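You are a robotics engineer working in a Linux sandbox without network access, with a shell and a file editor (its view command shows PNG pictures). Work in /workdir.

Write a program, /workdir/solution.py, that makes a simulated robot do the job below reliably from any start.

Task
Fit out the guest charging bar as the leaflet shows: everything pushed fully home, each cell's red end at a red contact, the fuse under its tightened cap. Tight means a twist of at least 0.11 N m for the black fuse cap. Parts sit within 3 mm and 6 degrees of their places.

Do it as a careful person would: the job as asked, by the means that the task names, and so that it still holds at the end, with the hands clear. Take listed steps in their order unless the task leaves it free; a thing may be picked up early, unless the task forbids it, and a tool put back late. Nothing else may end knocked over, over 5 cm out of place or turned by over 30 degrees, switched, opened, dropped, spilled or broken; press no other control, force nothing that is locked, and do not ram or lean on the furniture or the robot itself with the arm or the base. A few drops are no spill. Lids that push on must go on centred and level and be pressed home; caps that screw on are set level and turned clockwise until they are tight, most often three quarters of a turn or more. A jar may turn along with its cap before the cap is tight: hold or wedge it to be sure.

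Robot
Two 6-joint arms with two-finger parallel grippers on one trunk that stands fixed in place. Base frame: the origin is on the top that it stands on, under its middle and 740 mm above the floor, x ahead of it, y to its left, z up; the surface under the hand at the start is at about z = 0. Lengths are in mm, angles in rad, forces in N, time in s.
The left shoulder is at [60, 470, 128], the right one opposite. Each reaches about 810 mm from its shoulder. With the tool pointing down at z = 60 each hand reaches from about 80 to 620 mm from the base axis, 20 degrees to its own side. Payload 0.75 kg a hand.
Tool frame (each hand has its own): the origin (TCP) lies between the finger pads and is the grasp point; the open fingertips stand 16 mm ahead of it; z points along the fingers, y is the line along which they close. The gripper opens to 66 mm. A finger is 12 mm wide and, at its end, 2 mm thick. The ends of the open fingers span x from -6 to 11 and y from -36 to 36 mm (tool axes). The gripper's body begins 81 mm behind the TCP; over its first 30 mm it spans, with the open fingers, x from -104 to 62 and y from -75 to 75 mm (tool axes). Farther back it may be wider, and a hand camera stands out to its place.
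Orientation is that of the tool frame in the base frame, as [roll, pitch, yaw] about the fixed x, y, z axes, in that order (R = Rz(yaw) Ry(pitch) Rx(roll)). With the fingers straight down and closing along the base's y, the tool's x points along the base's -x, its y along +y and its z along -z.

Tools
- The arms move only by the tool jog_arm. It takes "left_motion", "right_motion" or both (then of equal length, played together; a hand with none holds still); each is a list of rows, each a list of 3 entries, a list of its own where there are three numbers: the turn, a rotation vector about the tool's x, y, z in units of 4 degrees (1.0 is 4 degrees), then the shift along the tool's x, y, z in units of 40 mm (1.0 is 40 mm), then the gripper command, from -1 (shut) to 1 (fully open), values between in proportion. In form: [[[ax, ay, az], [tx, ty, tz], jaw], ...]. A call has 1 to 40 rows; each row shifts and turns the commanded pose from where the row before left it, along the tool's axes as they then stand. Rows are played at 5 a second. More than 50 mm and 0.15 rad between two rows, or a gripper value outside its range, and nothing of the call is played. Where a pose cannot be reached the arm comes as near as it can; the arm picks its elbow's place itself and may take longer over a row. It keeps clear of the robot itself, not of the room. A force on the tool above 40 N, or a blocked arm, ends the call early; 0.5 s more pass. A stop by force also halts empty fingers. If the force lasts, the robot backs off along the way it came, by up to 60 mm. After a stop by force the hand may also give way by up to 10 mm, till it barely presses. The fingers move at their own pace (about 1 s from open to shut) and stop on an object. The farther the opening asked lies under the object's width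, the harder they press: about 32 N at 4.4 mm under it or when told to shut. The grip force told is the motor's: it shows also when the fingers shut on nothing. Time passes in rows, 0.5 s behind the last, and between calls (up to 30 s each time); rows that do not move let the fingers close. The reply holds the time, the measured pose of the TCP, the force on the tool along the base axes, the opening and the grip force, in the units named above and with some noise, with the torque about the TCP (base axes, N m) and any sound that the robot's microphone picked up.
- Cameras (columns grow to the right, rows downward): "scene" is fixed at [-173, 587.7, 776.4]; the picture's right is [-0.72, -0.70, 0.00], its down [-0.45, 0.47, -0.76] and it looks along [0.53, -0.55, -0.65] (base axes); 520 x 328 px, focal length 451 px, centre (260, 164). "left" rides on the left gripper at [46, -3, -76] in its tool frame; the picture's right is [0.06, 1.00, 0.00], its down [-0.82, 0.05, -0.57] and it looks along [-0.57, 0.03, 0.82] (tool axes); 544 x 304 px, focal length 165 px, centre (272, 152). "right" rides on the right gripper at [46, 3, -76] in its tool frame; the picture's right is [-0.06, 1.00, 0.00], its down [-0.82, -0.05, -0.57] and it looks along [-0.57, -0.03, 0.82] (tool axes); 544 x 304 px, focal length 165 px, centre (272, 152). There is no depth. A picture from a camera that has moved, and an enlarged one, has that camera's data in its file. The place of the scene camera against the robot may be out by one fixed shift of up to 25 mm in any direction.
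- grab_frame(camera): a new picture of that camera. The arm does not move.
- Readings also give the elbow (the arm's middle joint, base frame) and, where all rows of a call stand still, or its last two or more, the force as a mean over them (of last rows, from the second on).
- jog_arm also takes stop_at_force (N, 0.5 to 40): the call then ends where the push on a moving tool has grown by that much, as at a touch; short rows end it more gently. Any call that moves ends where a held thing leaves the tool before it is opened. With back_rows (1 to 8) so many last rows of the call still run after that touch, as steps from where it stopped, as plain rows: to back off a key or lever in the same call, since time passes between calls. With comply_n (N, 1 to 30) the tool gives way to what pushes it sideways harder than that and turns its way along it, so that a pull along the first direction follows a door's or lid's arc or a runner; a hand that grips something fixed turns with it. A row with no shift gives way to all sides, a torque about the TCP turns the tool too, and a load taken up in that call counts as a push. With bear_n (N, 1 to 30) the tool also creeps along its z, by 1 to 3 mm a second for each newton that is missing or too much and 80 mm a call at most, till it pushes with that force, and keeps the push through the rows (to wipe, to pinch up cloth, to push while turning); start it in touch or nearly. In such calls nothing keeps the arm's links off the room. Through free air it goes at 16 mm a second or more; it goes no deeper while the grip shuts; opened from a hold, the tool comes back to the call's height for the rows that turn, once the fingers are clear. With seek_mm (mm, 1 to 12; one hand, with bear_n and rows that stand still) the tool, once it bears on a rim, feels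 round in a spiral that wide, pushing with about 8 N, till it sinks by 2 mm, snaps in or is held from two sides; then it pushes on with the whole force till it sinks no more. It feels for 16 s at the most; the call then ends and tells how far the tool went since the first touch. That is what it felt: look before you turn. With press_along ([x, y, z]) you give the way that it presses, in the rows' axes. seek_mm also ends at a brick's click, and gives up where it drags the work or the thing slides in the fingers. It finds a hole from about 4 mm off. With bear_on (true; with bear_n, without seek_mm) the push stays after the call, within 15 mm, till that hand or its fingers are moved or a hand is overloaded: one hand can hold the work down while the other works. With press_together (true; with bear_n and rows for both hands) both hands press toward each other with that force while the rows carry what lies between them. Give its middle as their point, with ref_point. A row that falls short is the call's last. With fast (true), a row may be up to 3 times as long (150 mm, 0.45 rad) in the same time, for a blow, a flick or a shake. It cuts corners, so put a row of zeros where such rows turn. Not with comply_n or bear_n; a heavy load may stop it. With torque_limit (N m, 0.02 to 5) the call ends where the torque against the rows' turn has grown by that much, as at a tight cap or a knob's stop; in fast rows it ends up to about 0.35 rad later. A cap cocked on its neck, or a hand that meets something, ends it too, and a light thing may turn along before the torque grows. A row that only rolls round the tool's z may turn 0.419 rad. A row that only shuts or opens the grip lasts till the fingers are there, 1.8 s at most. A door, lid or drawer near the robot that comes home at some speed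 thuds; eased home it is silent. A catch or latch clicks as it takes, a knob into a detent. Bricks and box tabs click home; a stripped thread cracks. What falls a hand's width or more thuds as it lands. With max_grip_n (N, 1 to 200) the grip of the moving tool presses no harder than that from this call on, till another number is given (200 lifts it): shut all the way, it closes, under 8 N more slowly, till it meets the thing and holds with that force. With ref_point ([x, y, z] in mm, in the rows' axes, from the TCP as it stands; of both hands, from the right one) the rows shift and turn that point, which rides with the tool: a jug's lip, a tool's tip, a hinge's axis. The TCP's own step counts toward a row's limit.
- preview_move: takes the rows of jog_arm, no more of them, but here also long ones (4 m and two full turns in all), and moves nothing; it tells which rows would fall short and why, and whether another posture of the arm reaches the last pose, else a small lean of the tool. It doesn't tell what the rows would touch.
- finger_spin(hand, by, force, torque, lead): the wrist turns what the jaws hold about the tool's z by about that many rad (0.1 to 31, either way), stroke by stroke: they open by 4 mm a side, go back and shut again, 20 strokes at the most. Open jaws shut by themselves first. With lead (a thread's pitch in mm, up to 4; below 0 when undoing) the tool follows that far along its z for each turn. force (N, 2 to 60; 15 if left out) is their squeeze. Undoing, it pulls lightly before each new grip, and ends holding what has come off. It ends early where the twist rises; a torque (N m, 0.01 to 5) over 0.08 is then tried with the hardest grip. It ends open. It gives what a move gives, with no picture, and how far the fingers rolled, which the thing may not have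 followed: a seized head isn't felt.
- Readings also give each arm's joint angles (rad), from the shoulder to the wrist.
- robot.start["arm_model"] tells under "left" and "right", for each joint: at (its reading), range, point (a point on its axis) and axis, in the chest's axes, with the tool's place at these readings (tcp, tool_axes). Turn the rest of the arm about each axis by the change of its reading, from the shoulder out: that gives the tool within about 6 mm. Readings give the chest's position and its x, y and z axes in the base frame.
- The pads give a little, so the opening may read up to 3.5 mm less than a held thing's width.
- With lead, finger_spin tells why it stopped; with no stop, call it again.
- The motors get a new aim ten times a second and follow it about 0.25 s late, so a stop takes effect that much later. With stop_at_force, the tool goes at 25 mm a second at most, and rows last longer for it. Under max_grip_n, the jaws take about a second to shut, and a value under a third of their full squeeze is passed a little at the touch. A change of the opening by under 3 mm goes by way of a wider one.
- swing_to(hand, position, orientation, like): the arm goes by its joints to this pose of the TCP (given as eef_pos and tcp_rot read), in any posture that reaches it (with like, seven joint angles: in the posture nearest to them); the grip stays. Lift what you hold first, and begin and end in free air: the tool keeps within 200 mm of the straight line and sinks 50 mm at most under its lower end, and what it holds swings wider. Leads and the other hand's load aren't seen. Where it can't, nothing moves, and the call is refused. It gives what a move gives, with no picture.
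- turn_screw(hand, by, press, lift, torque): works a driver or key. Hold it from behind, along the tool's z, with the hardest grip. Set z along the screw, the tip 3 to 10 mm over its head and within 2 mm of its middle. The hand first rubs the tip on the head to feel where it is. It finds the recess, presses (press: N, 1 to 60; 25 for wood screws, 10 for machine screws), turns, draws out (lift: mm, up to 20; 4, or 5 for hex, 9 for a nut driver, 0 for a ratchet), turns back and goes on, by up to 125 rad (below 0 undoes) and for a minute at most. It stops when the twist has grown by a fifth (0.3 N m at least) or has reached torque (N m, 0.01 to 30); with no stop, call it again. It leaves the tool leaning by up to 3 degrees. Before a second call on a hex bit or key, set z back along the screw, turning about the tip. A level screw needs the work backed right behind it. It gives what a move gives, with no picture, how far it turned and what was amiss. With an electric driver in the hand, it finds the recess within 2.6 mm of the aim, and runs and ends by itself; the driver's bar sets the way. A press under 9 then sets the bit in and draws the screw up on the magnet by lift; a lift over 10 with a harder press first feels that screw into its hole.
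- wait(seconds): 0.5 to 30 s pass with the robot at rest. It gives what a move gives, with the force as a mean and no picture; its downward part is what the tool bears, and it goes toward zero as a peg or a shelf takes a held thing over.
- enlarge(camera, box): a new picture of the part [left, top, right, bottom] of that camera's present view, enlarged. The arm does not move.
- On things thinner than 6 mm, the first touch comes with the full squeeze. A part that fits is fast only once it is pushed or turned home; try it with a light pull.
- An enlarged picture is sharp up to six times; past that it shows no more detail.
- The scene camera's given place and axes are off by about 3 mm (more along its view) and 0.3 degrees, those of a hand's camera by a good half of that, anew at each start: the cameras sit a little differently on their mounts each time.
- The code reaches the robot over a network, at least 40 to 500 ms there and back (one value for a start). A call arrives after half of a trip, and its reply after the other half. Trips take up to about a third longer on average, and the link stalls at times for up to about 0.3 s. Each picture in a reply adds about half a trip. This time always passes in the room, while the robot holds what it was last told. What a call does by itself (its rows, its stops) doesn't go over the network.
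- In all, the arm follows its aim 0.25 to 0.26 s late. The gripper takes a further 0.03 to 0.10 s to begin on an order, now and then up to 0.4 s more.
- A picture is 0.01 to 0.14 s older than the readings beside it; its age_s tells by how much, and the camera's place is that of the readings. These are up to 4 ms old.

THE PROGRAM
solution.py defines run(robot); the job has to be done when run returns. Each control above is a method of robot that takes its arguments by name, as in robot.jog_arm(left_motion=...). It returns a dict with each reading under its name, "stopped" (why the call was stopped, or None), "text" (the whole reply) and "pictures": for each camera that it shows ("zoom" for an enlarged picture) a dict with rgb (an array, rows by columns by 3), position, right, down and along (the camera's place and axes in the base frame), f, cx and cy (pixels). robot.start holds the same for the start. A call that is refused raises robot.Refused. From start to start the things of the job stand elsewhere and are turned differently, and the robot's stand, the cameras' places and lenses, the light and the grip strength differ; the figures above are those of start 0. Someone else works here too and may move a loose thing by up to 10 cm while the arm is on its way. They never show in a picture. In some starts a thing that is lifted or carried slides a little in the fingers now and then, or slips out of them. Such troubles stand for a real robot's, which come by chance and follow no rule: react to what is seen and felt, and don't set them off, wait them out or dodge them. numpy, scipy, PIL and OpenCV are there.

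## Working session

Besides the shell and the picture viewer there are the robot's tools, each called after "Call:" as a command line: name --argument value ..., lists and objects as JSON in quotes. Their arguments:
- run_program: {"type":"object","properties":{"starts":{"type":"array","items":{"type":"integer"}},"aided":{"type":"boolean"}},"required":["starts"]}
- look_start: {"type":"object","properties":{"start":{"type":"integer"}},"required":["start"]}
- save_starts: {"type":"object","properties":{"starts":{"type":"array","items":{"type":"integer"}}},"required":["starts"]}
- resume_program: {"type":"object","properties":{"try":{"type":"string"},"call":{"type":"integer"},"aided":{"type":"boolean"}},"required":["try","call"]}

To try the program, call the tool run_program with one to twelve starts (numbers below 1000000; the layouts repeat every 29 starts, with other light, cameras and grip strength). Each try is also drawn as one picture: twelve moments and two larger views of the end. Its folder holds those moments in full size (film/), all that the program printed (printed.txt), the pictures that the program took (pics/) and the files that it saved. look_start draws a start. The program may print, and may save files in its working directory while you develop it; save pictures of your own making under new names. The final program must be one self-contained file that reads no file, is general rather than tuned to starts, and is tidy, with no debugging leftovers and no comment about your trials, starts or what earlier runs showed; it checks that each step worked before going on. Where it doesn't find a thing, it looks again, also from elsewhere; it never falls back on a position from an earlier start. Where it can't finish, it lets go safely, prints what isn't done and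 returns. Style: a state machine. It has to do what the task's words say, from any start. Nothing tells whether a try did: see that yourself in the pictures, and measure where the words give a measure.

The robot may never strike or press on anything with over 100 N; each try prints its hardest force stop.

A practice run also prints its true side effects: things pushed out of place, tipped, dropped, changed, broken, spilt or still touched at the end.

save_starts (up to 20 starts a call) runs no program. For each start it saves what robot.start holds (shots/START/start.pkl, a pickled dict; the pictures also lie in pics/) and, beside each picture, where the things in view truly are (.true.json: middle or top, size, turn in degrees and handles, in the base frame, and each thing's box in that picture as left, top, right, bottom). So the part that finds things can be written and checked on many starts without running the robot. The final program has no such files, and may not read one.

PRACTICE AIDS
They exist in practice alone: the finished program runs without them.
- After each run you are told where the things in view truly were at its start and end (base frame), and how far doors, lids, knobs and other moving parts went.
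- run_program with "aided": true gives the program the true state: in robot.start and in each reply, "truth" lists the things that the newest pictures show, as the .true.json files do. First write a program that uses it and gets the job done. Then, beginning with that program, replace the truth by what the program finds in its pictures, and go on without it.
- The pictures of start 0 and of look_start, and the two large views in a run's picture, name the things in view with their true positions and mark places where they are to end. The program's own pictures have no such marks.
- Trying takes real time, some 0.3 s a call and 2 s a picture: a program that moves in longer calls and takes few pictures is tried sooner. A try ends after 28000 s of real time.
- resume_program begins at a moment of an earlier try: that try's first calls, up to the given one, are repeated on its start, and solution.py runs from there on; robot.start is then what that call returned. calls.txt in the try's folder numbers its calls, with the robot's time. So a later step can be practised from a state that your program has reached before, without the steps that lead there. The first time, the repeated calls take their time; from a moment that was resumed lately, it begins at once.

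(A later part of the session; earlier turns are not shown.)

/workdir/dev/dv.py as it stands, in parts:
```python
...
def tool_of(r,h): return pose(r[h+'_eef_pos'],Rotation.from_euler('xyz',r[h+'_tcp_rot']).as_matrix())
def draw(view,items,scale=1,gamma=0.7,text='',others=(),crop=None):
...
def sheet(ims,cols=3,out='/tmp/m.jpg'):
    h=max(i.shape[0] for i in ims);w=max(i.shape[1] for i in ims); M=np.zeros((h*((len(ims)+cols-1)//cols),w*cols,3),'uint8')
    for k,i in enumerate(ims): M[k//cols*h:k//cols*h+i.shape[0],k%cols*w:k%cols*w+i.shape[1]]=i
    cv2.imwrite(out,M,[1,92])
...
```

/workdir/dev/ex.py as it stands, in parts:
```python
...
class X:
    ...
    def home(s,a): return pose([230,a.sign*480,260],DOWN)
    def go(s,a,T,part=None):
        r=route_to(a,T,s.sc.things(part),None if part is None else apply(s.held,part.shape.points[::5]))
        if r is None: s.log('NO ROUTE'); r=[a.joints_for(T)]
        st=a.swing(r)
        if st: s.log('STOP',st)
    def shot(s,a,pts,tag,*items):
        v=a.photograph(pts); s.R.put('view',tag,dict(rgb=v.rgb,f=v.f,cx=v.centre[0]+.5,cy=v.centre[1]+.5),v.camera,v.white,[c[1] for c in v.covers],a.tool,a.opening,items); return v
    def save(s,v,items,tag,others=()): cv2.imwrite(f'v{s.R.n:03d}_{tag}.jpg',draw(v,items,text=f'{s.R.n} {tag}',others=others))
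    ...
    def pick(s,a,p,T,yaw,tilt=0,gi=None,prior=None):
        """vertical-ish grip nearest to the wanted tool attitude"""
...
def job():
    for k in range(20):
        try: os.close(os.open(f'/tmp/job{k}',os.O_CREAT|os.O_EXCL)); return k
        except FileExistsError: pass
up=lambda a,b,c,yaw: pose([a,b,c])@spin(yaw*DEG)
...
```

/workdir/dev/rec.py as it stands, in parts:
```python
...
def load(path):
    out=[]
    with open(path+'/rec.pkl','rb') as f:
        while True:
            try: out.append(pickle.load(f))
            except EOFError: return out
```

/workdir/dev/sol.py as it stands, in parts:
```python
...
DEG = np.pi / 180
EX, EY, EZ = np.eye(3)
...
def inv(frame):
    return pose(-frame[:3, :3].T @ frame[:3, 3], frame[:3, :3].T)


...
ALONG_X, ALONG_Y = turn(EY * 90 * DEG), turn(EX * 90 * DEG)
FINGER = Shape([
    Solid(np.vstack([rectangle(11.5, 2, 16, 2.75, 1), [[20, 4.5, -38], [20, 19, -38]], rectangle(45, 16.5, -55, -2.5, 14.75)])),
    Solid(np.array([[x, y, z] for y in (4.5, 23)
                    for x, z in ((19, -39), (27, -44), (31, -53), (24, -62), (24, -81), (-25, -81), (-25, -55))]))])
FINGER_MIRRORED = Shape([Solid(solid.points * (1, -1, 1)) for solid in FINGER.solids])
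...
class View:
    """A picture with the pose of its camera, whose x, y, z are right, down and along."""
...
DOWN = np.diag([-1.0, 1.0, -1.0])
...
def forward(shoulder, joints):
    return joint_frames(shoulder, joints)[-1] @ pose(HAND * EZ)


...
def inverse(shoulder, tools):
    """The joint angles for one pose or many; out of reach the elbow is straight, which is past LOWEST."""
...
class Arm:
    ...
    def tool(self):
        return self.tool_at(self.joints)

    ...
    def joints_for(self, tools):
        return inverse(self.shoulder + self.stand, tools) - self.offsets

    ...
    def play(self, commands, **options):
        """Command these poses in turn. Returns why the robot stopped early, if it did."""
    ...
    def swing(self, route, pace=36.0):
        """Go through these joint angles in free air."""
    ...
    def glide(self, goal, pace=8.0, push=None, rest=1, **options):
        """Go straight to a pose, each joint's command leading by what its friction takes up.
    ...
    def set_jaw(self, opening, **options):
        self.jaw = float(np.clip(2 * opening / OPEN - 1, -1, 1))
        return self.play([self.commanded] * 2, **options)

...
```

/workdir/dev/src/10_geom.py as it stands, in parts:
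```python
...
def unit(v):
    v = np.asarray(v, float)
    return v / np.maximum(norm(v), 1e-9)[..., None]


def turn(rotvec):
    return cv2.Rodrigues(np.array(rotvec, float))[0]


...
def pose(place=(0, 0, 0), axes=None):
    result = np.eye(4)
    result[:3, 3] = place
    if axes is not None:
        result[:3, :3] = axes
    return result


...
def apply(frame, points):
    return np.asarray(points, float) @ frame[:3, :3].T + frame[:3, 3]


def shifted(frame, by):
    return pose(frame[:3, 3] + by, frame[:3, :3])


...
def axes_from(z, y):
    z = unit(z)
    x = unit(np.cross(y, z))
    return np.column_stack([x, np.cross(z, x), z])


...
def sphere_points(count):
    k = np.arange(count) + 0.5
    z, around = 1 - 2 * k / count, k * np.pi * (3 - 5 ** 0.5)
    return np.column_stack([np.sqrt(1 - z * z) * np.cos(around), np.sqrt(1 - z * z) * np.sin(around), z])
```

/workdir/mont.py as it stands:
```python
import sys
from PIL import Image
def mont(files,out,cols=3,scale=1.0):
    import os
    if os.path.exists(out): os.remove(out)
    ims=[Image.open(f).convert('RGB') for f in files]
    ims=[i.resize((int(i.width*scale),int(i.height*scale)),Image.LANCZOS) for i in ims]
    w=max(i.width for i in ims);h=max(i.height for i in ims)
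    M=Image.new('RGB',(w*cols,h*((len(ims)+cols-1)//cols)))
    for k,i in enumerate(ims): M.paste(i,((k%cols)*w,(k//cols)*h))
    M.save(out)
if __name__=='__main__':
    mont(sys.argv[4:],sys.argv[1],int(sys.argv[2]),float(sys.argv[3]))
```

```bash
cd /workdir; sq(){ sed -E 's/  +/ /g; s/\[ /[/g' | cut -c1-170; }; sed -n '/see teal/,$p' runs/011_start25/log.txt | head -20 | sq; echo; grep -A4 -m1 " press" runs/011_start54/log.txt | sq;  sed -n '/see yellow/,$p' runs/011_start54/log.txt | head -12| sq; echo; sed -n '/ press/,$p' runs/011_start83/log.txt | grep -v miss| sq
```

```text
[44 85s] see teal mini fan [467.09 91.8 23.22 -1. 0.1 89.16] 0.51
[46 88s] see teal mini fan [467.26 91.34 24.05 -1.34 0.89 89.16] 0.49
[48 92s] miss [1.41 -0.39 0.75]
[50 95s] miss [-0.73 1.38 -0.65]
[51 97s] grip 42 ([6.1, -7.4, -0.3], 40.5, []) 28.4
[52 99s] lift [-0.19 -1. 4.98] ([0.9, -0.5, -5.6], 40.5, [])
[54 101s] high teal mini fan held d [0.09 -1.5 -0.37 -0.25 0.53 0.25] 0.45 base d [-0.33 0.68 -2.97] 0.90 218 rel [3.79 -2.51 47.89 0.23 0.04 -0.26]
[56 104s] low teal mini fan held d [0.18 0.23 -0.03 -0.28 0.23 0.07] 0.46 base d [0.16 0.1 0.27] 0.89 157 rel [0.51 -0.17 21.47 -0.01 -0.49 -0.19]
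[61 111s] hover (0, 0) 5 [0.15 -0.51 16.4 0.04 0.01 -0.02]
[62 113s] peck [0.49 -0.39 11.6 -0.13 -0.22 0.12] out ([2.8, -7.3, 14.5], 40.5, [])
[68 122s] hover (1, 0) 5 [0.34 1.1 12.91 0.1 0.06 -0.06]
[69 123s] peck [3.04 -0.01 11.09 -0.25 -0.67 0.27] out ([1.0, -0.5, 12.9], 40.5, [])
[75 132s] hover (-1, 0) 5 [-0.44 -0.59 14.51 -0.18 -0.1 0.17]
[76 134s] peck [0.12 0.07 11. -0.08 -0.33 0.08] out ([2.1, -4.3, 12.7], 40.1, [])
[80 139s] hover (0, 1) 3 [0.24 1.17 14.71 -0.07 0.07 0.08]
[81 141s] peck [2.22 0.37 10.8 -0.36 -0.5 -0.21] out ([4.5, -7.7, 15.9], 40.3, [])
[87 150s] hover (0, -1) 5 [-0.06 -1.15 15. -0.07 0.01 0.19]
[88 152s] peck [1.49 -2.7 11. -0.07 -0.1 0.19] out ([1.4, -2.8, 11.5], 40.3, [])
[90 153s] again teal mini fan held d [0.3 1.24 -1.83 -1.78 0.09 -0.05] 0.30 base d [0.32 0.1 0.03] 0.62 155 rel [-0.81 -0.29 20.4 1.73 0.03 0.51]
[95 161s] hover (0, 0) 5 [-0.05 -0.53 14.53 -0.1 0.08 -0.16]

[36 69s] press 22 [-3.24 -0.44 3.03 -0.69 0.07 -0.46] ([6.4, -7.9, 13.6], 37.2, [])
[37 70s] press 22 [-3.07 -0.92 0.37 -1.1 -0.21 -0.39] ([8.2, -12.0, 23.1], 37.2, [])
[38 71s] eased [-3.06 -1.03 0.27 -1.1 -0.32 -0.34] ([9.3, -7.1, 1.8], 37.2, [])
[42 76s] done white USB charger held d [1.74 0.25 -1.88 -1.42 0.49 -0.4 ] 0.79 base d [0.35 0.11 0.75] 0.65 351 rel [-0.71 0.6 1.5 -2.78 -0.52 0.21]
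[44 80s] see yellow night light [363.83 285.26 13.49 0.62 -0.31 -129.75] 0.66
[44 80s] see yellow night light [363.83 285.26 13.49 0.62 -0.31 -129.75] 0.66
[46 82s] see yellow night light [362.85 285.5 13.62 -0.24 -0.44 -127.23] 0.65
[48 86s] miss [-0.04 -0.61 -0.06]
[50 88s] miss [0.01 1.57 -0.26]
[51 90s] grip 28 ([-7.3, 5.6, 0.4], 26.4, []) 20.2
[52 92s] lift [0.43 -0.16 1.14] ([1.3, -0.2, -7.9], 26.4, [])
[54 94s] high yellow night light held d [1.06 0.7 -0.78 0.77 3.5 0.34] 0.55 base d [-1.76 1.97 3.76] 0.76 211 rel [3.46 -2.65 52.46 -0.33 2.54 -0.28]
[56 97s] low yellow night light held d [1.48 0.02 -0.39 0.67 3.12 1.3 ] 0.61 base d [-0.29 -0.23 -0.01] 0.77 199 rel [1.47 -0.18 21.37 0.19 2.17 -1.09]
[59 100s] hover (0, 0) 3 [-0.22 0. 15.05 0.08 -0.23 0.13]
[60 102s] peck [2.15 -2.1 12.18 -0.47 -0.74 -0.04] out ([0.9, -3.6, 13.4], 26.4, [])
[62 103s] again yellow night light held d [0.24 -0.02 -0.21 0.3 0.59 0.52] 0.68 base d [0.11 -0.37 -0.37] 0.75 167 rel [0.34 1.24 18.71 -0.04 -0.04 -0.6 ]
[63 105s] hover (0, 0) 1 [-0.01 -0.11 14.49 -0.06 0.11 -0.32]

[37 70s] press 22 [0.32 0.7 -1.21 0.39 0.12 -0.29] ([6.7, -14.9, 25.5], 36.9, ['heard: snap'])
[38 72s] press 22 [0.3 0.55 -1.21 0.04 0.02 -0.29] ([5.4, -12.8, 22.6], 36.9, [])
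[39 73s] eased [0.34 0.55 -1.2 0.04 -0.03 -0.29] ([-4.5, 8.0, -4.7], 36.9, [])
[43 78s] done red travel adaptor held d [0.62 -0. 0.25 -0.05 0.94 -0.14] 0.81 base d [0.1 -0.4 -0.25] 0.47 406 rel [-0.43 0.4 -1.1 -0.25 -0.81 0.43]
[46 86s] see blue flat-pin charger [417.72 -248.08 14.14 -9. -1.58 167.87] 0.66
[48 88s] see blue flat-pin charger [417.7 -248.34 15.87 -9.16 -2.53 168.22] 0.53
[53 95s] grip 28 ([-0.4, 0.3, -0.9], 27.0, []) 33.4
[54 98s] lift [1.12 0.59 2.57] ([-0.1, 0.5, -7.6], 27.0, [])
[56 101s] high blue flat-pin charger held d [4.69 -0.73 -1.32 2.52 9.93 0.2 ] 0.77 base d [4.81 -0.19 -2.16] 0.61 72 rel [-10.36 -1.9 62.12 -2.38 9.11 -0.18]
[58 103s] low blue flat-pin charger held d [0.11 0.01 0.01 -0.02 0.22 0.18] 0.76 base d [-0.42 -0.99 0.26] 0.80 101 rel [-0.4 1.35 22.06 -0.55 -0.38 -0.19]
[63 109s] hover (0, 0) 5 [-1.05 -0.82 17.95 -0.26 0.09 0.14]
[64 111s] peck [-0.19 -0.18 13.09 0.1 -0.21 -0.11] out ([1.7, 4.7, 5.9], 27.0, [])
[70 118s] hover (1, 0) 5 [1.6 0. 18.9 0.03 -0.07 -0.05]
[71 120s] peck [2.02 0.08 16.71 0.16 -0.29 -0.04] out ([4.5, 9.8, 17.5], 27.0, [])
[76 126s] hover (-1, 0) 4 [-0.98 -0.2 17.98 0.04 -0.04 -0.22]
[77 127s] peck [-0.45 -0.28 12.1 -0.03 0.22 0.04] IN ([-4.5, -9.0, 2.3], 27.0, [])
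[79 130s] hover (0, 1) 1 [0.06 1.07 17.82 0.14 0.11 0.02]
[80 131s] peck [-0.11 -0.27 12.79 -0.02 -0.01 0.04] IN ([0.5, 1.2, 5.6], 27.0, [])
[84 136s] hover (0, -1) 3 [-0.34 -1.12 18.3 0.03 0.1 0.06]
[85 138s] peck [-0.16 -0.34 13.04 0.32 -0.1 -0.02] out ([2.6, 6.9, 4.9], 27.0, [])
[87 139s] again blue flat-pin charger held d [-0.02 0.21 -0. -0.74 -0.15 0.01] 0.76 base d [0.25 0.04 -0.12] 0.88 84 rel [-1.36 -1.14 22.73 0.69 -0.06 -0. ]
[92 145s] hover (0, 0) 5 [0.27 -0.27 18.29 0.05 -0.09 0.01]
[93 147s] peck [-0.68 -0.23 9.35 0.33 0.04 0.09] IN ([2.3, 6.8, 7.9], 27.0, [])
[94 149s] press 8 [-0.54 -0.1 6.16 0.39 -0.07 0.03] ([0.5, -0.4, 10.4], 27.0, [])
[95 150s] press 16 [-0.67 -0.84 1.33 0.22 -0.06 -0. ] ([3.0, 7.7, 18.5], 27.0, ['heard: snap'])
[96 152s] press 24 [-0.4 -1.08 1.16 0.46 -0.17 -0.03] ([9.6, 22.7, 28.6], 27.0, [])
[97 153s] eased [-0.87 -1.34 1.53 0.22 -0.06 -0. ] ([1.5, 3.4, 1.0], 27.0, [])
[101 158s] done blue flat-pin charger held d [0.04 0.61 -0.6 -0.73 -0.16 0.01] 0.74 base d [-0.07 -0.83 0.12] 0.84 98 rel [-1.04 0.08 1.9 0.49 -0.3 0. ]
```

```bash
cd /workdir; python3 - <<'E'
import sys,glob; sys.path.insert(0,'dev'); import rec
for d in sorted(glob.glob('runs/011*')):
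    C=[x for x in rec.load(d) if x[0] not in('put','start')]
    print(d,[(i+1,l) for i,x in enumerate(C) for l in x[2]['text'].split('\n') if 'heard' in l or 'stopped' in l.lower()])
E
ls runs/011_start112/film | tr '\n' ' '; python3 -c "
from PIL import Image; i=Image.open('runs/011_start112/film.png'); print(i.size); i.crop((0,i.height-520,i.width,i.height)).convert('RGB').save('/tmp/m.jpg')"
```

```text
runs/011_start112 [(39, 'heard: snap'), (73, 'heard: snap')]
runs/011_start141 [(48, 'stopped in row 7 (right hand): the force on the tool passed its limit at 40 N (the readings are from after the stop); the commanded pose is now the measured one'), (49, 'stopped in row 4 (right hand): the force on the tool passed its limit at 42 N (the readings are from after the stop); the commanded pose is now the measured one')]
runs/011_start25 [(37, 'heard: snap')]
runs/011_start54 [(76, 'heard: snap'), (84, 'heard: thud')]
runs/011_start83 [(37, 'heard: snap'), (95, 'heard: snap')]
00_0s.png 01_20s.png 02_39s.png 03_55s.png 04_68s.png 05_85s.png 06_99s.png 07_121s.png 08_135s.png 09_159s.png 10_178s.png 11_202s.png (1280, 1000)
```

View /tmp/m.jpg

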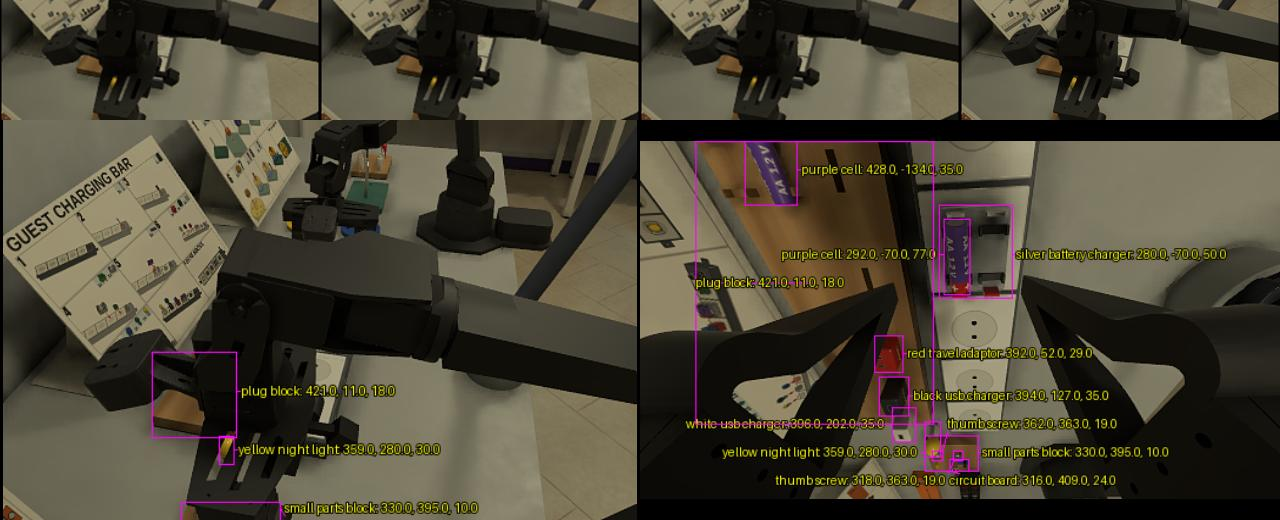

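```bash
cd /workdir; python3 mont.py /tmp/m.jpg 3 0.8 runs/011_start112/v083* runs/011_start112/v093* runs/011_start112/v108* runs/011_start25/v046* runs/011_start25/v056* runs/011_start54/v056* runs/011_start141/v030* runs/011_start141/v046* $(ls runs/011_start141/pics/*zoom.png | sed -n 12p)
```

```text
(no output)
```

View /tmp/m.jpg

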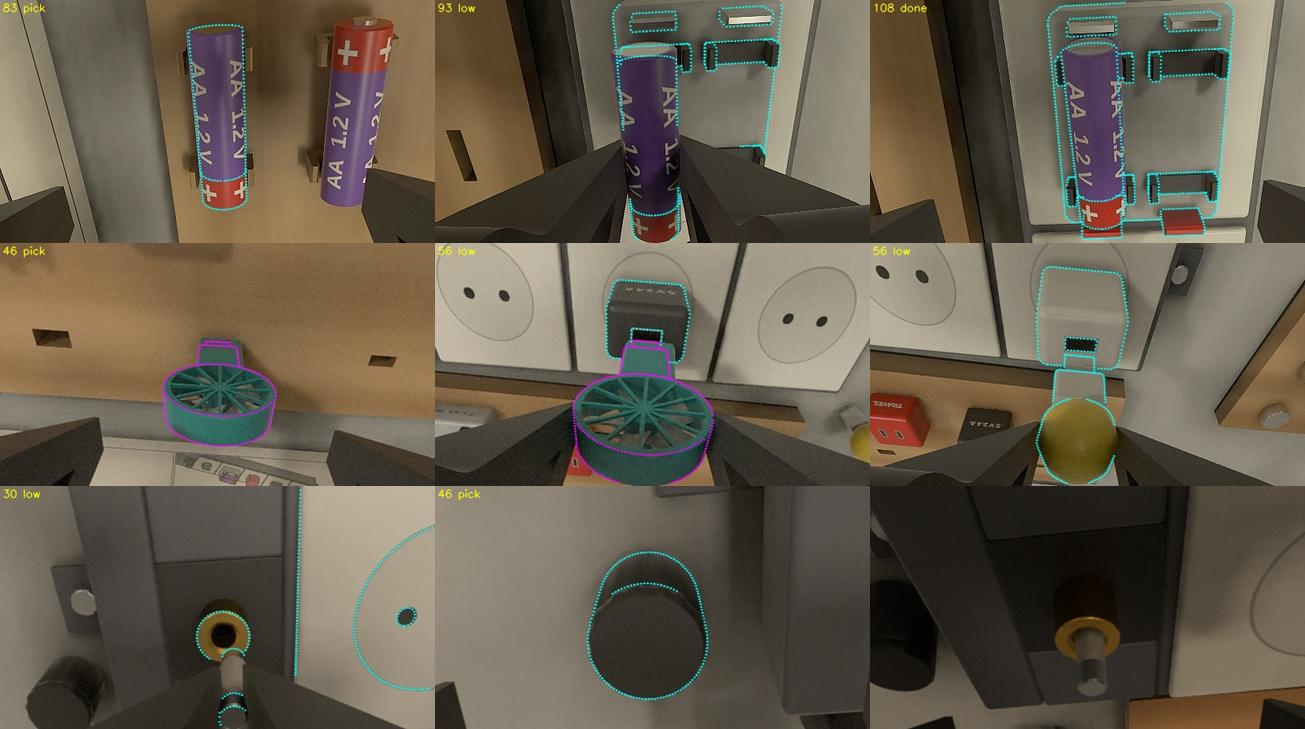

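```bash
cd /workdir
cat > dev/t_fr4.py <<'E'
from dv import *; import rec
def seq(d,side):
    L=rec.load(d); st=L[0][2]; sh=np.add(st['chest position'],st['arm_model'][side]['point'][1]); C=tool_of(st,side); out=[]; n=0
    for x in L[1:]:
        if x[0]=='put': continue
        n+=1
        if x[0]=='jog_arm' and side+'_motion' in x[1]:
            for r in x[1][side+'_motion']: C=C@pose(np.array(r[1])*40,turn(np.array(r[0])*4*DEG))
            M=tool_of(x[2],side)
            if x[2]['stopped']: C=M
            out.append((n,inverse(sh,C)/DEG,inverse(sh,M)/DEG,len(x[1][side+'_motion'])))
    return out
if __name__=='__main__':
    S=seq('/workdir/runs/011_start83','right')
    for a,b in zip(S,S[1:]):
        if 57<=b[0]<=92 and b[0] not in (64,71,77,80,85): print(b[0],b[3],'dcmd',b[1]-a[1],'dq',b[2]-a[2],'e',b[1]-b[2])
E
cd dev; python3 t_fr4.py
cat > ../solution.py <<'E'
import sys; sys.path.insert(0,'/workdir/dev')
from ex import *
def show(x,a,b,p,yaws):
    c=np.array([200,a.sign*40,130.])
    for k,yaw in enumerate(yaws):
        x.go(a,pose(c,turn(EZ*yaw*DEG)@DOWN),p)
        if k==0:
            H=a.tool@x.held; x.shot(a,apply(H,p.shape.centre)+sphere_points(40)*(p.shape.radius+3),'own',p.name,H)
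            z=unit([0.15,a.sign*0.85,-0.5]); x.go(b,pose(c+[-20,-a.sign*135,-25],axes_from(z,np.cross(z,-EZ))))
        H=a.tool@x.held; x.shot(b,apply(H,p.shape.centre)+sphere_points(40)*(p.shape.radius+6),'side',p.name,H,a.tool,a.opening)
    x.go(b,pose([150,b.sign*330,230],DOWN))
def back(x,a,p,T):
    G=T@inv(x.held); x.go(a,shifted(G,45*EZ),p); a.glide(shifted(G,15*EZ)); a.glide(shifted(G,1*EZ)); a.set_jaw(x.grip.width+12); a.glide(shifted(G,60*EZ)); a.set_jaw(66)
def run(robot):
    j=job(); x=X(robot); L,R=x.arms; P=x.P; x.log('JOB',j,os.getcwd())
    W=x.sc.bar@pose([-280,-18.4,0]); U=lambda *a: W@up(*a)
    if j==0:
        p=P['purple0']; x.pick(R,p,U(466,-135,35,89)@pose(axes=ALONG_X),90,prior=.1); show(x,R,L,p,(0,40,-50,90)); back(x,R,p,U(170,-150,8,0)@pose(axes=ALONG_X))
        p=P['fuse']; x.pick(R,p,U(415,-193,4,0),0,prior=0.01); show(x,R,L,p,(90,45,-70)); x.go(R,x.home(R))
        p=P['teal']; x.pick(L,p,U(461,86,24,89),0,10,prior=(.01,.01,.3)); show(x,L,R,p,(0,-45,-90,90,30))
    if j==1:
        p=P['fusecap']; x.pick(R,p,U(314,-286,0,0),90,prior=0.01); show(x,R,L,p,(90,45,-70)); x.go(R,x.home(R))
        p=P['yellow']; x.pick(L,p,U(359,280,12,-130),-40,0,prior=(.01,.01,.3)); show(x,L,R,p,(0,-45,-90,90,30))
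E
rm -f /tmp/job*
```

```text
57 9 dcmd [  2.55  -6.8   16.74  -8.3  -17.05   3.61] dq [  2.49  -4.03  15.29  -8.34 -16.28   3.61] e [ 0.   -2.1   0.54  0.15 -0.5   0.26]
59 3 dcmd [-0.53 -0.54  1.57  0.73 -1.42 -0.48] dq [-0.15 -0.54  1.62  0.24 -1.54 -0.01] e [-0.38 -2.1   0.49  0.64 -0.38 -0.2 ]
60 3 dcmd [-0.06 -0.04  0.05  0.14  0.24 -0.09] dq [-0.18 -0.24  0.52  0.26 -0.17 -0.07] e [-0.26 -1.9   0.02  0.52  0.03 -0.23]
61 3 dcmd [ 0.19  2.14 -0.84  0.03  0.21 -0.06] dq [ 0.    0.07 -0.66  0.05  0.36  0.02] e [-0.07  0.17 -0.16  0.5  -0.13 -0.31]
62 3 dcmd [ 0.01  0.02  0.74 -0.04 -0.43 -0.07] dq [-0.01  0.07  0.57  0.05 -0.51 -0.04] e [-0.05  0.12  0.    0.41 -0.05 -0.33]
63 3 dcmd [ 0.05 -1.33 -0.81 -0.15  0.49 -0.05] dq [ 0.1  -0.02 -0.27 -0.02  0.5  -0.22] e [-0.1  -1.18 -0.54  0.28 -0.05 -0.17]
65 4 dcmd [-0.   -2.66 -2.53  0.28  2.34 -0.58] dq [ 0.01 -0.15 -1.61  0.18  1.86 -0.29] e [-0.39 -1.9  -0.82  0.55  0.37 -0.47]
66 3 dcmd [-0.14  2.34  1.03  0.01 -0.99 -0.08] dq [-0.24  0.01  0.44  0.05 -0.87 -0.07] e [-0.29  0.43 -0.23  0.51  0.25 -0.49]
67 3 dcmd [ 0.27  0.11 -0.72 -0.12  0.48 -0.07] dq [ 0.02  0.1  -0.47 -0.05  0.65 -0.03] e [-0.04  0.44 -0.48  0.45  0.08 -0.52]
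68 3 dcmd [-0.05  0.07  0.79  0.15 -0.5  -0.05] dq [-0.06  0.08  0.09  0.32 -0.34 -0.37] e [-0.02  0.43  0.22  0.27 -0.09 -0.2 ]
69 3 dcmd [ 0.12  0.04  0.1  -0.38  0.13  0.38] dq [ 0.2   0.05  0.13 -0.57  0.09  0.21] e [-0.1   0.42  0.19  0.45 -0.05 -0.04]
70 3 dcmd [-0.33 -0.02  0.04  0.4  -0.18 -0.05] dq [-0.15  0.04  0.06  0.25 -0.1   0.05] e [-0.28  0.36  0.18  0.6  -0.13 -0.13]
72 3 dcmd [ 0.14 -2.75 -2.37  0.11  2.28 -0.46] dq [ 0.19 -0.11 -0.69  0.29  1.46 -0.21] e [-0.11 -1.74 -0.99  0.53  0.34 -0.31]
73 3 dcmd [-0.03  1.27  1.24 -0.34 -1.27  0.54] dq [ 0.03  0.03 -0.11 -0.21 -0.45  0.06] e [-0.17 -0.5   0.36  0.4  -0.48  0.17]
74 3 dcmd [-0.1  -0.58  0.24  0.33 -0.35  0.09] dq [-0.01 -0.03  0.07  0.14 -0.35  0.37] e [-0.26 -1.04  0.52  0.59 -0.48 -0.11]
75 3 dcmd [ 0.03  0.65  0.21 -0.18 -0.04 -0.34] dq [-0.01  0.03  0.33 -0.01 -0.37 -0.35] e [-0.21 -0.43  0.4   0.42 -0.15 -0.1 ]
76 3 dcmd [ 0.04 -0.71  0.08  0.02  0.47  0.36] dq [ 0.02 -0.08  0.39 -0.06  0.12  0.47] e [-0.19 -1.06  0.09  0.51  0.2  -0.21]
78 4 dcmd [ 0.07 -2.57 -2.69 -0.15  2.39 -0.41] dq [ 0.14  0.05 -1.83 -0.21  2.08  0.02] e [-0.15 -2.09 -0.3   0.41 -0.06 -0.5 ]
79 3 dcmd [-0.26  0.94  1.2   0.25 -1.27  0.18] dq [-0.12 -0.07  0.79  0.2  -1.21 -0.1 ] e [-0.3  -1.08  0.12  0.46 -0.12 -0.22]
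81 4 dcmd [-0.19 -2.88 -2.15  0.31  2.17 -0.6 ] dq [-0.07  0.08 -1.86  0.37  2.31 -0.52] e [-0.15 -2.18 -0.26  0.29 -0.19 -0.08]
82 3 dcmd [ 0.07 -0.21  1.97 -0.43 -1.76  0.51] dq [-0.05 -0.32  1.48 -0.39 -1.75  0.2 ] e [-0.04 -2.06  0.24  0.25 -0.21  0.22]
83 3 dcmd [ 0.1  -0.04 -0.77  0.31  0.57  0.08] dq [ 0.14 -0.06 -0.05 -0.08  0.02  0.02] e [-0.08 -2.04 -0.48  0.64  0.35  0.28]
84 3 dcmd [-0.31  0.37 -0.03  0.06  0.1   0.07] dq [-0.08 -0.08  0.03  0.26  0.19  0.09] e [-0.3  -1.59 -0.54  0.44  0.26  0.27]
86 4 dcmd [ 0.02 -0.36 -2.91  0.3   2.5  -0.56] dq [ 0.02  0.05 -1.96  0.14  2.56 -0.29] e [-0.15  0.13 -0.81  0.41  0.18 -0.15]
88 3 dcmd [-0.03  1.02 -0.97 -0.38  0.59  0.01] dq [-0.04  0.56 -0.92 -0.16  0.45 -0.12] e [-0.15  0.59 -0.86  0.2   0.32 -0.01]
89 3 dcmd [ 0.09  0.39 -0.09  0.17  0.1   0.32] dq [ 0.02  0.73 -0.65 -0.05  0.65  0.37] e [-0.07  0.25 -0.29  0.42 -0.23 -0.07]
90 3 dcmd [-0.05 -2.19  0.88  0.14 -0.57 -0.39] dq [-0.   -0.06  0.26  0.22 -0.61 -0.4 ] e [-0.12 -1.88  0.32  0.34 -0.19 -0.06]
91 3 dcmd [ 0.01 -0.07  0.11 -0.34  0.4   0.33] dq [ 0.01 -0.06  0.35 -0.4  -0.07  0.51] e [-0.11 -1.9   0.09  0.4   0.28 -0.24]
92 3 dcmd [-0.01 -0.05 -0.69  0.38  0.06 -0.44] dq [-0.   -0.24  0.17  0.17 -0.05 -0.38] e [-0.12 -1.71 -0.77  0.61  0.39 -0.3 ]
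```

Call:
run_program --starts '[83,170]'

```text
start 83: the program ran to its end; ended at 186 s after 86 calls; force stops 0; side effects: gb fan is still touched; gb fuse is still touched; picture: runs/012_start83/film.png
truly, at the start (base frame, mm): ceramic fuse middle [415.0, -193.0, 20.0], turned 89.0 degrees; white usb charger middle [396.0, 202.0, 35.0], turned 89.0 degrees; black usb charger middle [394.0, 127.0, 35.0], turned 89.0 degrees; red travel adaptor middle [392.0, 52.0, 29.0], turned 89.0 degrees; silver battery charger middle [389.0, -38.0, 34.0], turned 89.0 degrees; green blanking plug middle [498.0, -314.0, 19.0], turned 131.0 degrees; yellow night light middle [359.0, 280.0, 30.0], turned -130.0 degrees; teal mini fan middle [461.0, 86.0, 55.0], turned 89.0 degrees; blue flat-pin charger middle [409.0, -253.0, 23.0], turned 167.0 degrees; purple cell middle [428.0, -134.0, 35.0], turned -91.0 degrees; purple cell middle [466.0, -135.0, 35.0], turned 89.0 degrees; black fuse cap middle [314.0, -286.0, 13.0], turned -35.0 degrees; plug block middle [421.0, 12.0, 18.0], turned -91.0 degrees; thumb screw middle [318.0, 363.0, 19.0], turned 90.0 degrees; thumb screw middle [362.0, 363.0, 19.0], turned 90.0 degrees; yellow disc middle [420.0, -420.0, 13.0], turned -70.0 degrees
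truly, at the end (base frame, mm): ceramic fuse middle [135.0, -332.0, 208.0], turned 96.0 degrees; white usb charger middle [395.0, 202.0, 35.0], turned 88.0 degrees; black usb charger middle [393.0, 127.0, 35.0], turned 88.0 degrees; red travel adaptor middle [391.0, 52.0, 29.0], turned 88.0 degrees; silver battery charger middle [388.0, -38.0, 34.0], turned 88.0 degrees; green blanking plug middle [498.0, -314.0, 19.0], turned 131.0 degrees; yellow night light middle [359.0, 280.0, 30.0], turned -130.0 degrees; teal mini fan middle [193.0, 40.0, 106.0], turned 118.0 degrees; blue flat-pin charger middle [409.0, -253.0, 23.0], turned 167.0 degrees; purple cell middle [427.0, -134.0, 35.0], turned -92.0 degrees; purple cell middle [169.0, -151.0, 7.0], turned 0.0 degrees; black fuse cap middle [314.0, -286.0, 13.0], turned -35.0 degrees; plug block middle [420.0, 11.0, 18.0], turned -92.0 degrees; blue disc middle [290.0, -420.0, 16.0], turned -70.0 degrees; thumb screw middle [318.0, 363.0, 19.0], turned 90.0 degrees; yellow disc middle [420.0, -420.0, 13.0], turned -70.0 degrees

start 170: the program ran to its end; ended at 133 s after 58 calls; force stops 0; side effects: gb light is still touched; gb cap is still touched; picture: runs/012_start170/film.png
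truly, at the start (base frame, mm): ceramic fuse middle [415.0, -194.0, 20.0], turned 89.0 degrees; white usb charger middle [396.0, 202.0, 35.0], turned 89.0 degrees; black usb charger middle [394.0, 127.0, 35.0], turned 89.0 degrees; red travel adaptor middle [392.0, 52.0, 29.0], turned 89.0 degrees; silver battery charger middle [389.0, -38.0, 34.0], turned 89.0 degrees; green blanking plug middle [498.0, -314.0, 19.0], turned 131.0 degrees; yellow night light middle [359.0, 280.0, 30.0], turned -130.0 degrees; teal mini fan middle [461.0, 85.0, 55.0], turned 89.0 degrees; blue flat-pin charger middle [409.0, -254.0, 23.0], turned 167.0 degrees; purple cell middle [428.0, -134.0, 35.0], turned -91.0 degrees; purple cell middle [466.0, -135.0, 35.0], turned 89.0 degrees; black fuse cap middle [314.0, -286.0, 13.0], turned -35.0 degrees; plug block middle [421.0, 11.0, 18.0], turned -91.0 degrees; thumb screw middle [318.0, 363.0, 19.0], turned 90.0 degrees; thumb screw middle [362.0, 363.0, 19.0], turned 90.0 degrees; charging bar leaflet middle [623.0, -11.0, 133.0], turned -92.0 degrees
truly, at the end (base frame, mm): ceramic fuse middle [415.0, -194.0, 20.0], turned 89.0 degrees; white usb charger middle [396.0, 202.0, 35.0], turned 89.0 degrees; black usb charger middle [394.0, 127.0, 35.0], turned 89.0 degrees; red travel adaptor middle [392.0, 52.0, 29.0], turned 89.0 degrees; silver battery charger middle [389.0, -38.0, 34.0], turned 89.0 degrees; green blanking plug middle [498.0, -314.0, 19.0], turned 131.0 degrees; yellow night light middle [194.0, 38.0, 109.0], turned -60.0 degrees; teal mini fan middle [461.0, 85.0, 55.0], turned 89.0 degrees; blue flat-pin charger middle [409.0, -254.0, 23.0], turned 167.0 degrees; purple cell middle [428.0, -134.0,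 35.0], turned -91.0 degrees; purple cell middle [466.0, -135.0, 35.0], turned 89.0 degrees; black fuse cap middle [139.0, -334.0, 219.0], turned -126.0 degrees; plug block middle [421.0, 11.0, 18.0], turned -91.0 degrees; blue disc middle [290.0, -420.0, 16.0], turned -70.0 degrees; thumb screw middle [318.0, 363.0, 19.0], turned 90.0 degrees; yellow disc middle [420.0, -420.0, 13.0], turned -70.0 degrees
```

```bash
cd /workdir/dev && cat >> dv.py <<'E'
def views_of(d):
    import rec
    out=[]
    for x in rec.load(d):
        if x[0]=='put' and x[2][0]=='view':
            _,tag,pic,cam,white,cov,tool,op,items=x[2]
            v=View(pic,cam,white,list(zip((FINGER,FINGER_MIRRORED),cov))); v.tag,v.n,v.tool,v.op,v.items=tag,x[1],tool,op,items; out.append(v)
    return out
E
python3 - <<'E'
from dv import *
V=[v for d in sorted(glob.glob('../runs/012*')) for v in views_of(d) if v.tag=='side']
print([(k,v.items[0][:8]) for k,v in enumerate(V)])
sheet([draw(V[k],[],text=str(k))[:,100:444] for k in (0,3,5,8,11,12,15,17)],4)
E
```

```text
[(0, 'fuse cap'), (1, 'fuse cap'), (2, 'fuse cap'), (3, 'yellow n'), (4, 'yellow n'), (5, 'yellow n'), (6, 'yellow n'), (7, 'yellow n'), (8, 'purple c'), (9, 'purple c'), (10, 'purple c'), (11, 'purple c'), (12, 'fuse'), (13, 'fuse'), (14, 'fuse'), (15, 'teal min'), (16, 'teal min'), (17, 'teal min'), (18, 'teal min'), (19, 'teal min')]
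```

View /tmp/m.jpg

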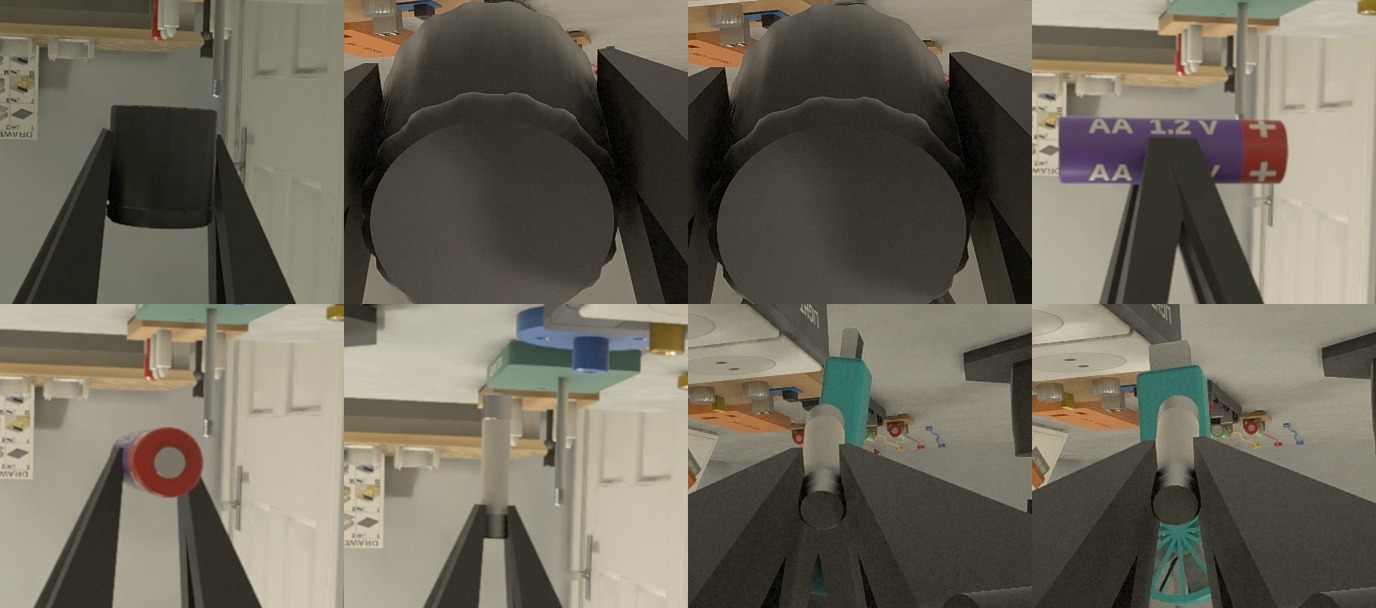

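```bash
cd /workdir && python3 - <<'E'
s=open('solution.py').read()
s=s[:s.index("    if j==0:")]+'''    if j==0:
        p=P['yellow']; x.pick(L,p,U(359,280,12,-130),-40,0,prior=(.01,.01,.3)); show(x,L,R,p,(0,-45,-90,90,30)); back(x,L,p,U(150,250,13,0))
        p=P['teal']; x.pick(L,p,U(461,86,24,89),0,10,prior=(.01,.01,.3)); show(x,L,R,p,(0,-45,-90,90,30))
        h=apply(x.sc.bar,[0,-240,40])
        for yaw,tilt in ((0,0),(90,25),(-80,25),(10,30)):
            x.go(R,pose(h,turn(EZ*yaw*DEG)@turn(EY*-tilt*DEG)@DOWN)@pose(-70*EZ)); x.shot(R,h+box(110,(-50,90),1),'holder')
    if j==1:
        a=L
        for T in (pose([280,100,120],DOWN),):
            q=a.joints_for(T); a.swing([q+2*DEG,q]); x.R.put('s',-1,q,a.joints)
            for jn in (0,2,4,5):
                for d in [-.1]*5+[.1]*12+[-.1]*7:
                    q=q.copy(); q[jn]+=d*DEG; a.play([forward(a.shoulder,q)]); x.R.put('s',jn,q,a.joints)
            C=a.commanded
            for ax in (0,1):
                for d in [-.4]*10+[.4]*14:
                    C=shifted(C,np.eye(3)[ax]*d); a.play([C]); x.R.put('c',ax,inverse(a.shoulder,C),a.joints,C[:3,3],a.read[:3,3])
'''
open('solution.py','w').write(s)
E
rm -f /tmp/job*
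```

```text
(no output)
```

Call:
run_program --starts '[83,170]'

```text
start 83: the program ran to its end; ended at 156 s after 75 calls; force stops 0; side effects: gb fan is still touched; picture: runs/013_start83/film.png
truly, at the start (base frame, mm): ceramic fuse middle [415.0, -193.0, 20.0], turned 89.0 degrees; white usb charger middle [396.0, 202.0, 35.0], turned 89.0 degrees; black usb charger middle [394.0, 127.0, 35.0], turned 89.0 degrees; red travel adaptor middle [392.0, 52.0, 29.0], turned 89.0 degrees; silver battery charger middle [389.0, -38.0, 34.0], turned 89.0 degrees; green blanking plug middle [498.0, -314.0, 19.0], turned 131.0 degrees; yellow night light middle [359.0, 280.0, 30.0], turned -130.0 degrees; teal mini fan middle [461.0, 86.0, 55.0], turned 89.0 degrees; blue flat-pin charger middle [409.0, -253.0, 23.0], turned 167.0 degrees; purple cell middle [428.0, -134.0, 35.0], turned -91.0 degrees; purple cell middle [466.0, -135.0, 35.0], turned 89.0 degrees; black fuse cap middle [314.0, -286.0, 13.0], turned -35.0 degrees; plug block middle [421.0, 12.0, 18.0], turned -91.0 degrees; thumb screw middle [318.0, 363.0, 19.0], turned 90.0 degrees; thumb screw middle [362.0, 363.0, 19.0], turned 90.0 degrees; yellow disc middle [420.0, -420.0, 13.0], turned -70.0 degrees
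truly, at the end (base frame, mm): ceramic fuse middle [415.0, -193.0, 20.0], turned 89.0 degrees; white usb charger middle [396.0, 202.0, 35.0], turned 89.0 degrees; black usb charger middle [394.0, 127.0, 35.0], turned 89.0 degrees; red travel adaptor middle [392.0, 52.0, 29.0], turned 89.0 degrees; silver battery charger middle [389.0, -38.0, 34.0], turned 89.0 degrees; green blanking plug middle [498.0, -314.0, 19.0], turned 131.0 degrees; yellow night light middle [146.0, 247.0, 30.0], turned 0.0 degrees; teal mini fan middle [190.0, 38.0, 108.0], turned 118.0 degrees; blue flat-pin charger middle [409.0, -253.0, 23.0], turned 167.0 degrees; purple cell middle [428.0, -134.0, 35.0], turned -91.0 degrees; purple cell middle [466.0, -135.0, 35.0], turned 89.0 degrees; black fuse cap middle [314.0, -286.0, 13.0], turned -35.0 degrees; blue disc middle [290.0, -420.0, 16.0], turned -70.0 degrees; plug block middle [421.0, 12.0, 18.0], turned -91.0 degrees; yellow disc middle [420.0, -420.0, 13.0], turned -70.0 degrees; orange bearing ring middle [425.0, -515.0, 6.0], turned 90.0 degrees

start 170: the program ran to its end; ended at 169 s after 161 calls; force stops 0; side effects: none; picture: runs/013_start170/film.png
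truly, at the start (base frame, mm): ceramic fuse middle [415.0, -194.0, 20.0], turned 89.0 degrees; white usb charger middle [396.0, 202.0, 35.0], turned 89.0 degrees; black usb charger middle [394.0, 127.0, 35.0], turned 89.0 degrees; red travel adaptor middle [392.0, 52.0, 29.0], turned 89.0 degrees; silver battery charger middle [389.0, -38.0, 34.0], turned 89.0 degrees; green blanking plug middle [498.0, -314.0, 19.0], turned 131.0 degrees; yellow night light middle [359.0, 280.0, 30.0], turned -130.0 degrees; teal mini fan middle [461.0, 85.0, 55.0], turned 89.0 degrees; blue flat-pin charger middle [409.0, -254.0, 23.0], turned 167.0 degrees; purple cell middle [428.0, -134.0, 35.0], turned -91.0 degrees; purple cell middle [466.0, -135.0, 35.0], turned 89.0 degrees; black fuse cap middle [314.0, -286.0, 13.0], turned -35.0 degrees; plug block middle [421.0, 11.0, 18.0], turned -91.0 degrees; thumb screw middle [318.0, 363.0, 19.0], turned 90.0 degrees; thumb screw middle [362.0, 363.0, 19.0], turned 90.0 degrees; charging bar leaflet middle [623.0, -11.0, 133.0], turned -92.0 degrees
truly, at the end (base frame, mm): ceramic fuse middle [415.0, -194.0, 20.0], turned 89.0 degrees; white usb charger middle [396.0, 202.0, 35.0], turned 89.0 degrees; black usb charger middle [394.0, 127.0, 35.0], turned 89.0 degrees; red travel adaptor middle [392.0, 52.0, 29.0], turned 89.0 degrees; silver battery charger middle [389.0, -38.0, 34.0], turned 89.0 degrees; green blanking plug middle [498.0, -314.0, 19.0], turned 131.0 degrees; yellow night light middle [359.0, 280.0, 30.0], turned -130.0 degrees; teal mini fan middle [461.0, 85.0, 55.0], turned 89.0 degrees; blue flat-pin charger middle [409.0, -254.0, 23.0], turned 167.0 degrees; purple cell middle [428.0, -134.0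, 35.0], turned -91.0 degrees; purple cell middle [466.0, -135.0, 35.0], turned 89.0 degrees; black fuse cap middle [314.0, -286.0, 13.0], turned -35.0 degrees; plug block middle [421.0, 11.0, 18.0], turned -91.0 degrees; blue disc middle [290.0, -420.0, 16.0], turned -70.0 degrees; winder foot middle [300.0, -590.0, 58.0], turned -90.0 degrees; thumb screw middle [318.0, 363.0, 19.0], turned 90.0 degrees
```

```bash
cd /workdir/dev && python3 - <<'E'
from dv import *; import rec
P=[x[2] for d in sorted(glob.glob('../runs/013*')) for x in rec.load(d) if x[0]=='put' and x[2][0] in 'sc']
for jn in (0,2,4,5):
    p=[x for x in P if x[0]=='s' and x[1]==jn]; q0=P[0][2][jn]
    print(jn,' '.join(f'{(x[3][jn]-q0)/DEG:.2f}' for x in p))
for ax in (0,1):
    p=[x for x in P if x[0]=='c' and x[1]==ax]
    for k in range(3): print('ax',ax,k,' '.join(f'{x[5][k]-p[0][4][k]:.1f}' for x in p))
V=[v for d in sorted(glob.glob('../runs/013*')) for v in views_of(d) if v.tag in('side','holder')]
sheet([draw(V[k],[],text=str(k))[:,100:444] for k in (0,2,5,7,10,11,12,13)],4)
E
```

```text
0 0.05 0.04 0.06 -0.11 -0.19 -0.17 -0.18 -0.23 -0.18 -0.24 -0.07 0.00 0.13 0.13 0.32 0.44 0.46 0.51 0.52 0.47 0.46 0.46 0.32 0.23
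2 -0.19 -0.36 -0.47 -0.46 -0.58 -0.60 -0.65 -0.62 -0.48 -0.45 -0.43 -0.01 0.01 0.03 0.17 0.32 0.44 0.52 0.50 0.50 0.48 0.36 -0.10 -0.26
4 0.33 0.34 0.37 -0.37 -0.39 -0.41 -0.44 -0.31 -0.30 -0.30 -0.31 -0.10 -0.13 -0.06 0.06 0.03 0.57 0.73 0.59 0.62 0.66 0.72 0.58 0.64
5 -0.41 -0.38 -0.38 -0.39 -0.40 -0.40 -0.40 -0.41 -0.42 -0.42 -0.31 -0.32 -0.32 0.02 0.02 0.03 0.20 0.26 0.30 0.30 0.23 0.22 -0.06 -0.06
ax 0 0 0.6 0.6 0.5 0.3 0.2 -0.0 -0.1 -0.8 -0.9 -1.2 -1.4 -1.4 -1.5 -1.5 -1.5 -1.4 -1.4 -1.3 -1.2 -0.9 -0.7 -0.6 0.2 0.4
ax 0 1 0.1 0.1 0.1 0.0 0.0 -0.1 -0.1 0.2 0.3 0.2 0.2 0.2 0.2 0.2 0.2 0.2 0.2 0.2 0.2 0.5 0.4 0.3 0.3 0.2
ax 0 2 -0.8 -0.8 -0.8 -0.8 -0.8 -1.2 -1.2 -1.8 -1.9 -1.9 -2.1 -2.1 -2.1 -2.0 -2.0 -1.9 -1.9 -1.8 -1.7 -1.4 -1.3 -1.1 -1.0 -0.8
ax 1 0 -1.5 -1.5 -1.4 -0.6 -0.5 -0.4 -0.3 -0.2 -0.2 -0.1 -0.0 -0.0 -0.0 -0.0 0.1 0.1 0.1 0.1 -0.1 0.3 0.3 0.3 0.3 -0.4
ax 1 1 0.5 0.5 0.4 -0.7 -0.8 -1.2 -1.3 -1.4 -1.6 -1.7 -1.6 -1.8 -1.9 -2.0 -2.0 -2.0 -1.9 -1.9 -1.4 -1.2 -1.0 -0.9 -0.8 0.4
ax 1 2 -0.6 -0.4 -0.3 1.4 1.5 1.8 2.0 2.1 2.2 2.3 2.3 2.4 2.4 2.5 2.5 2.5 2.5 2.3 1.8 1.6 1.5 1.4 1.2 0.0
```

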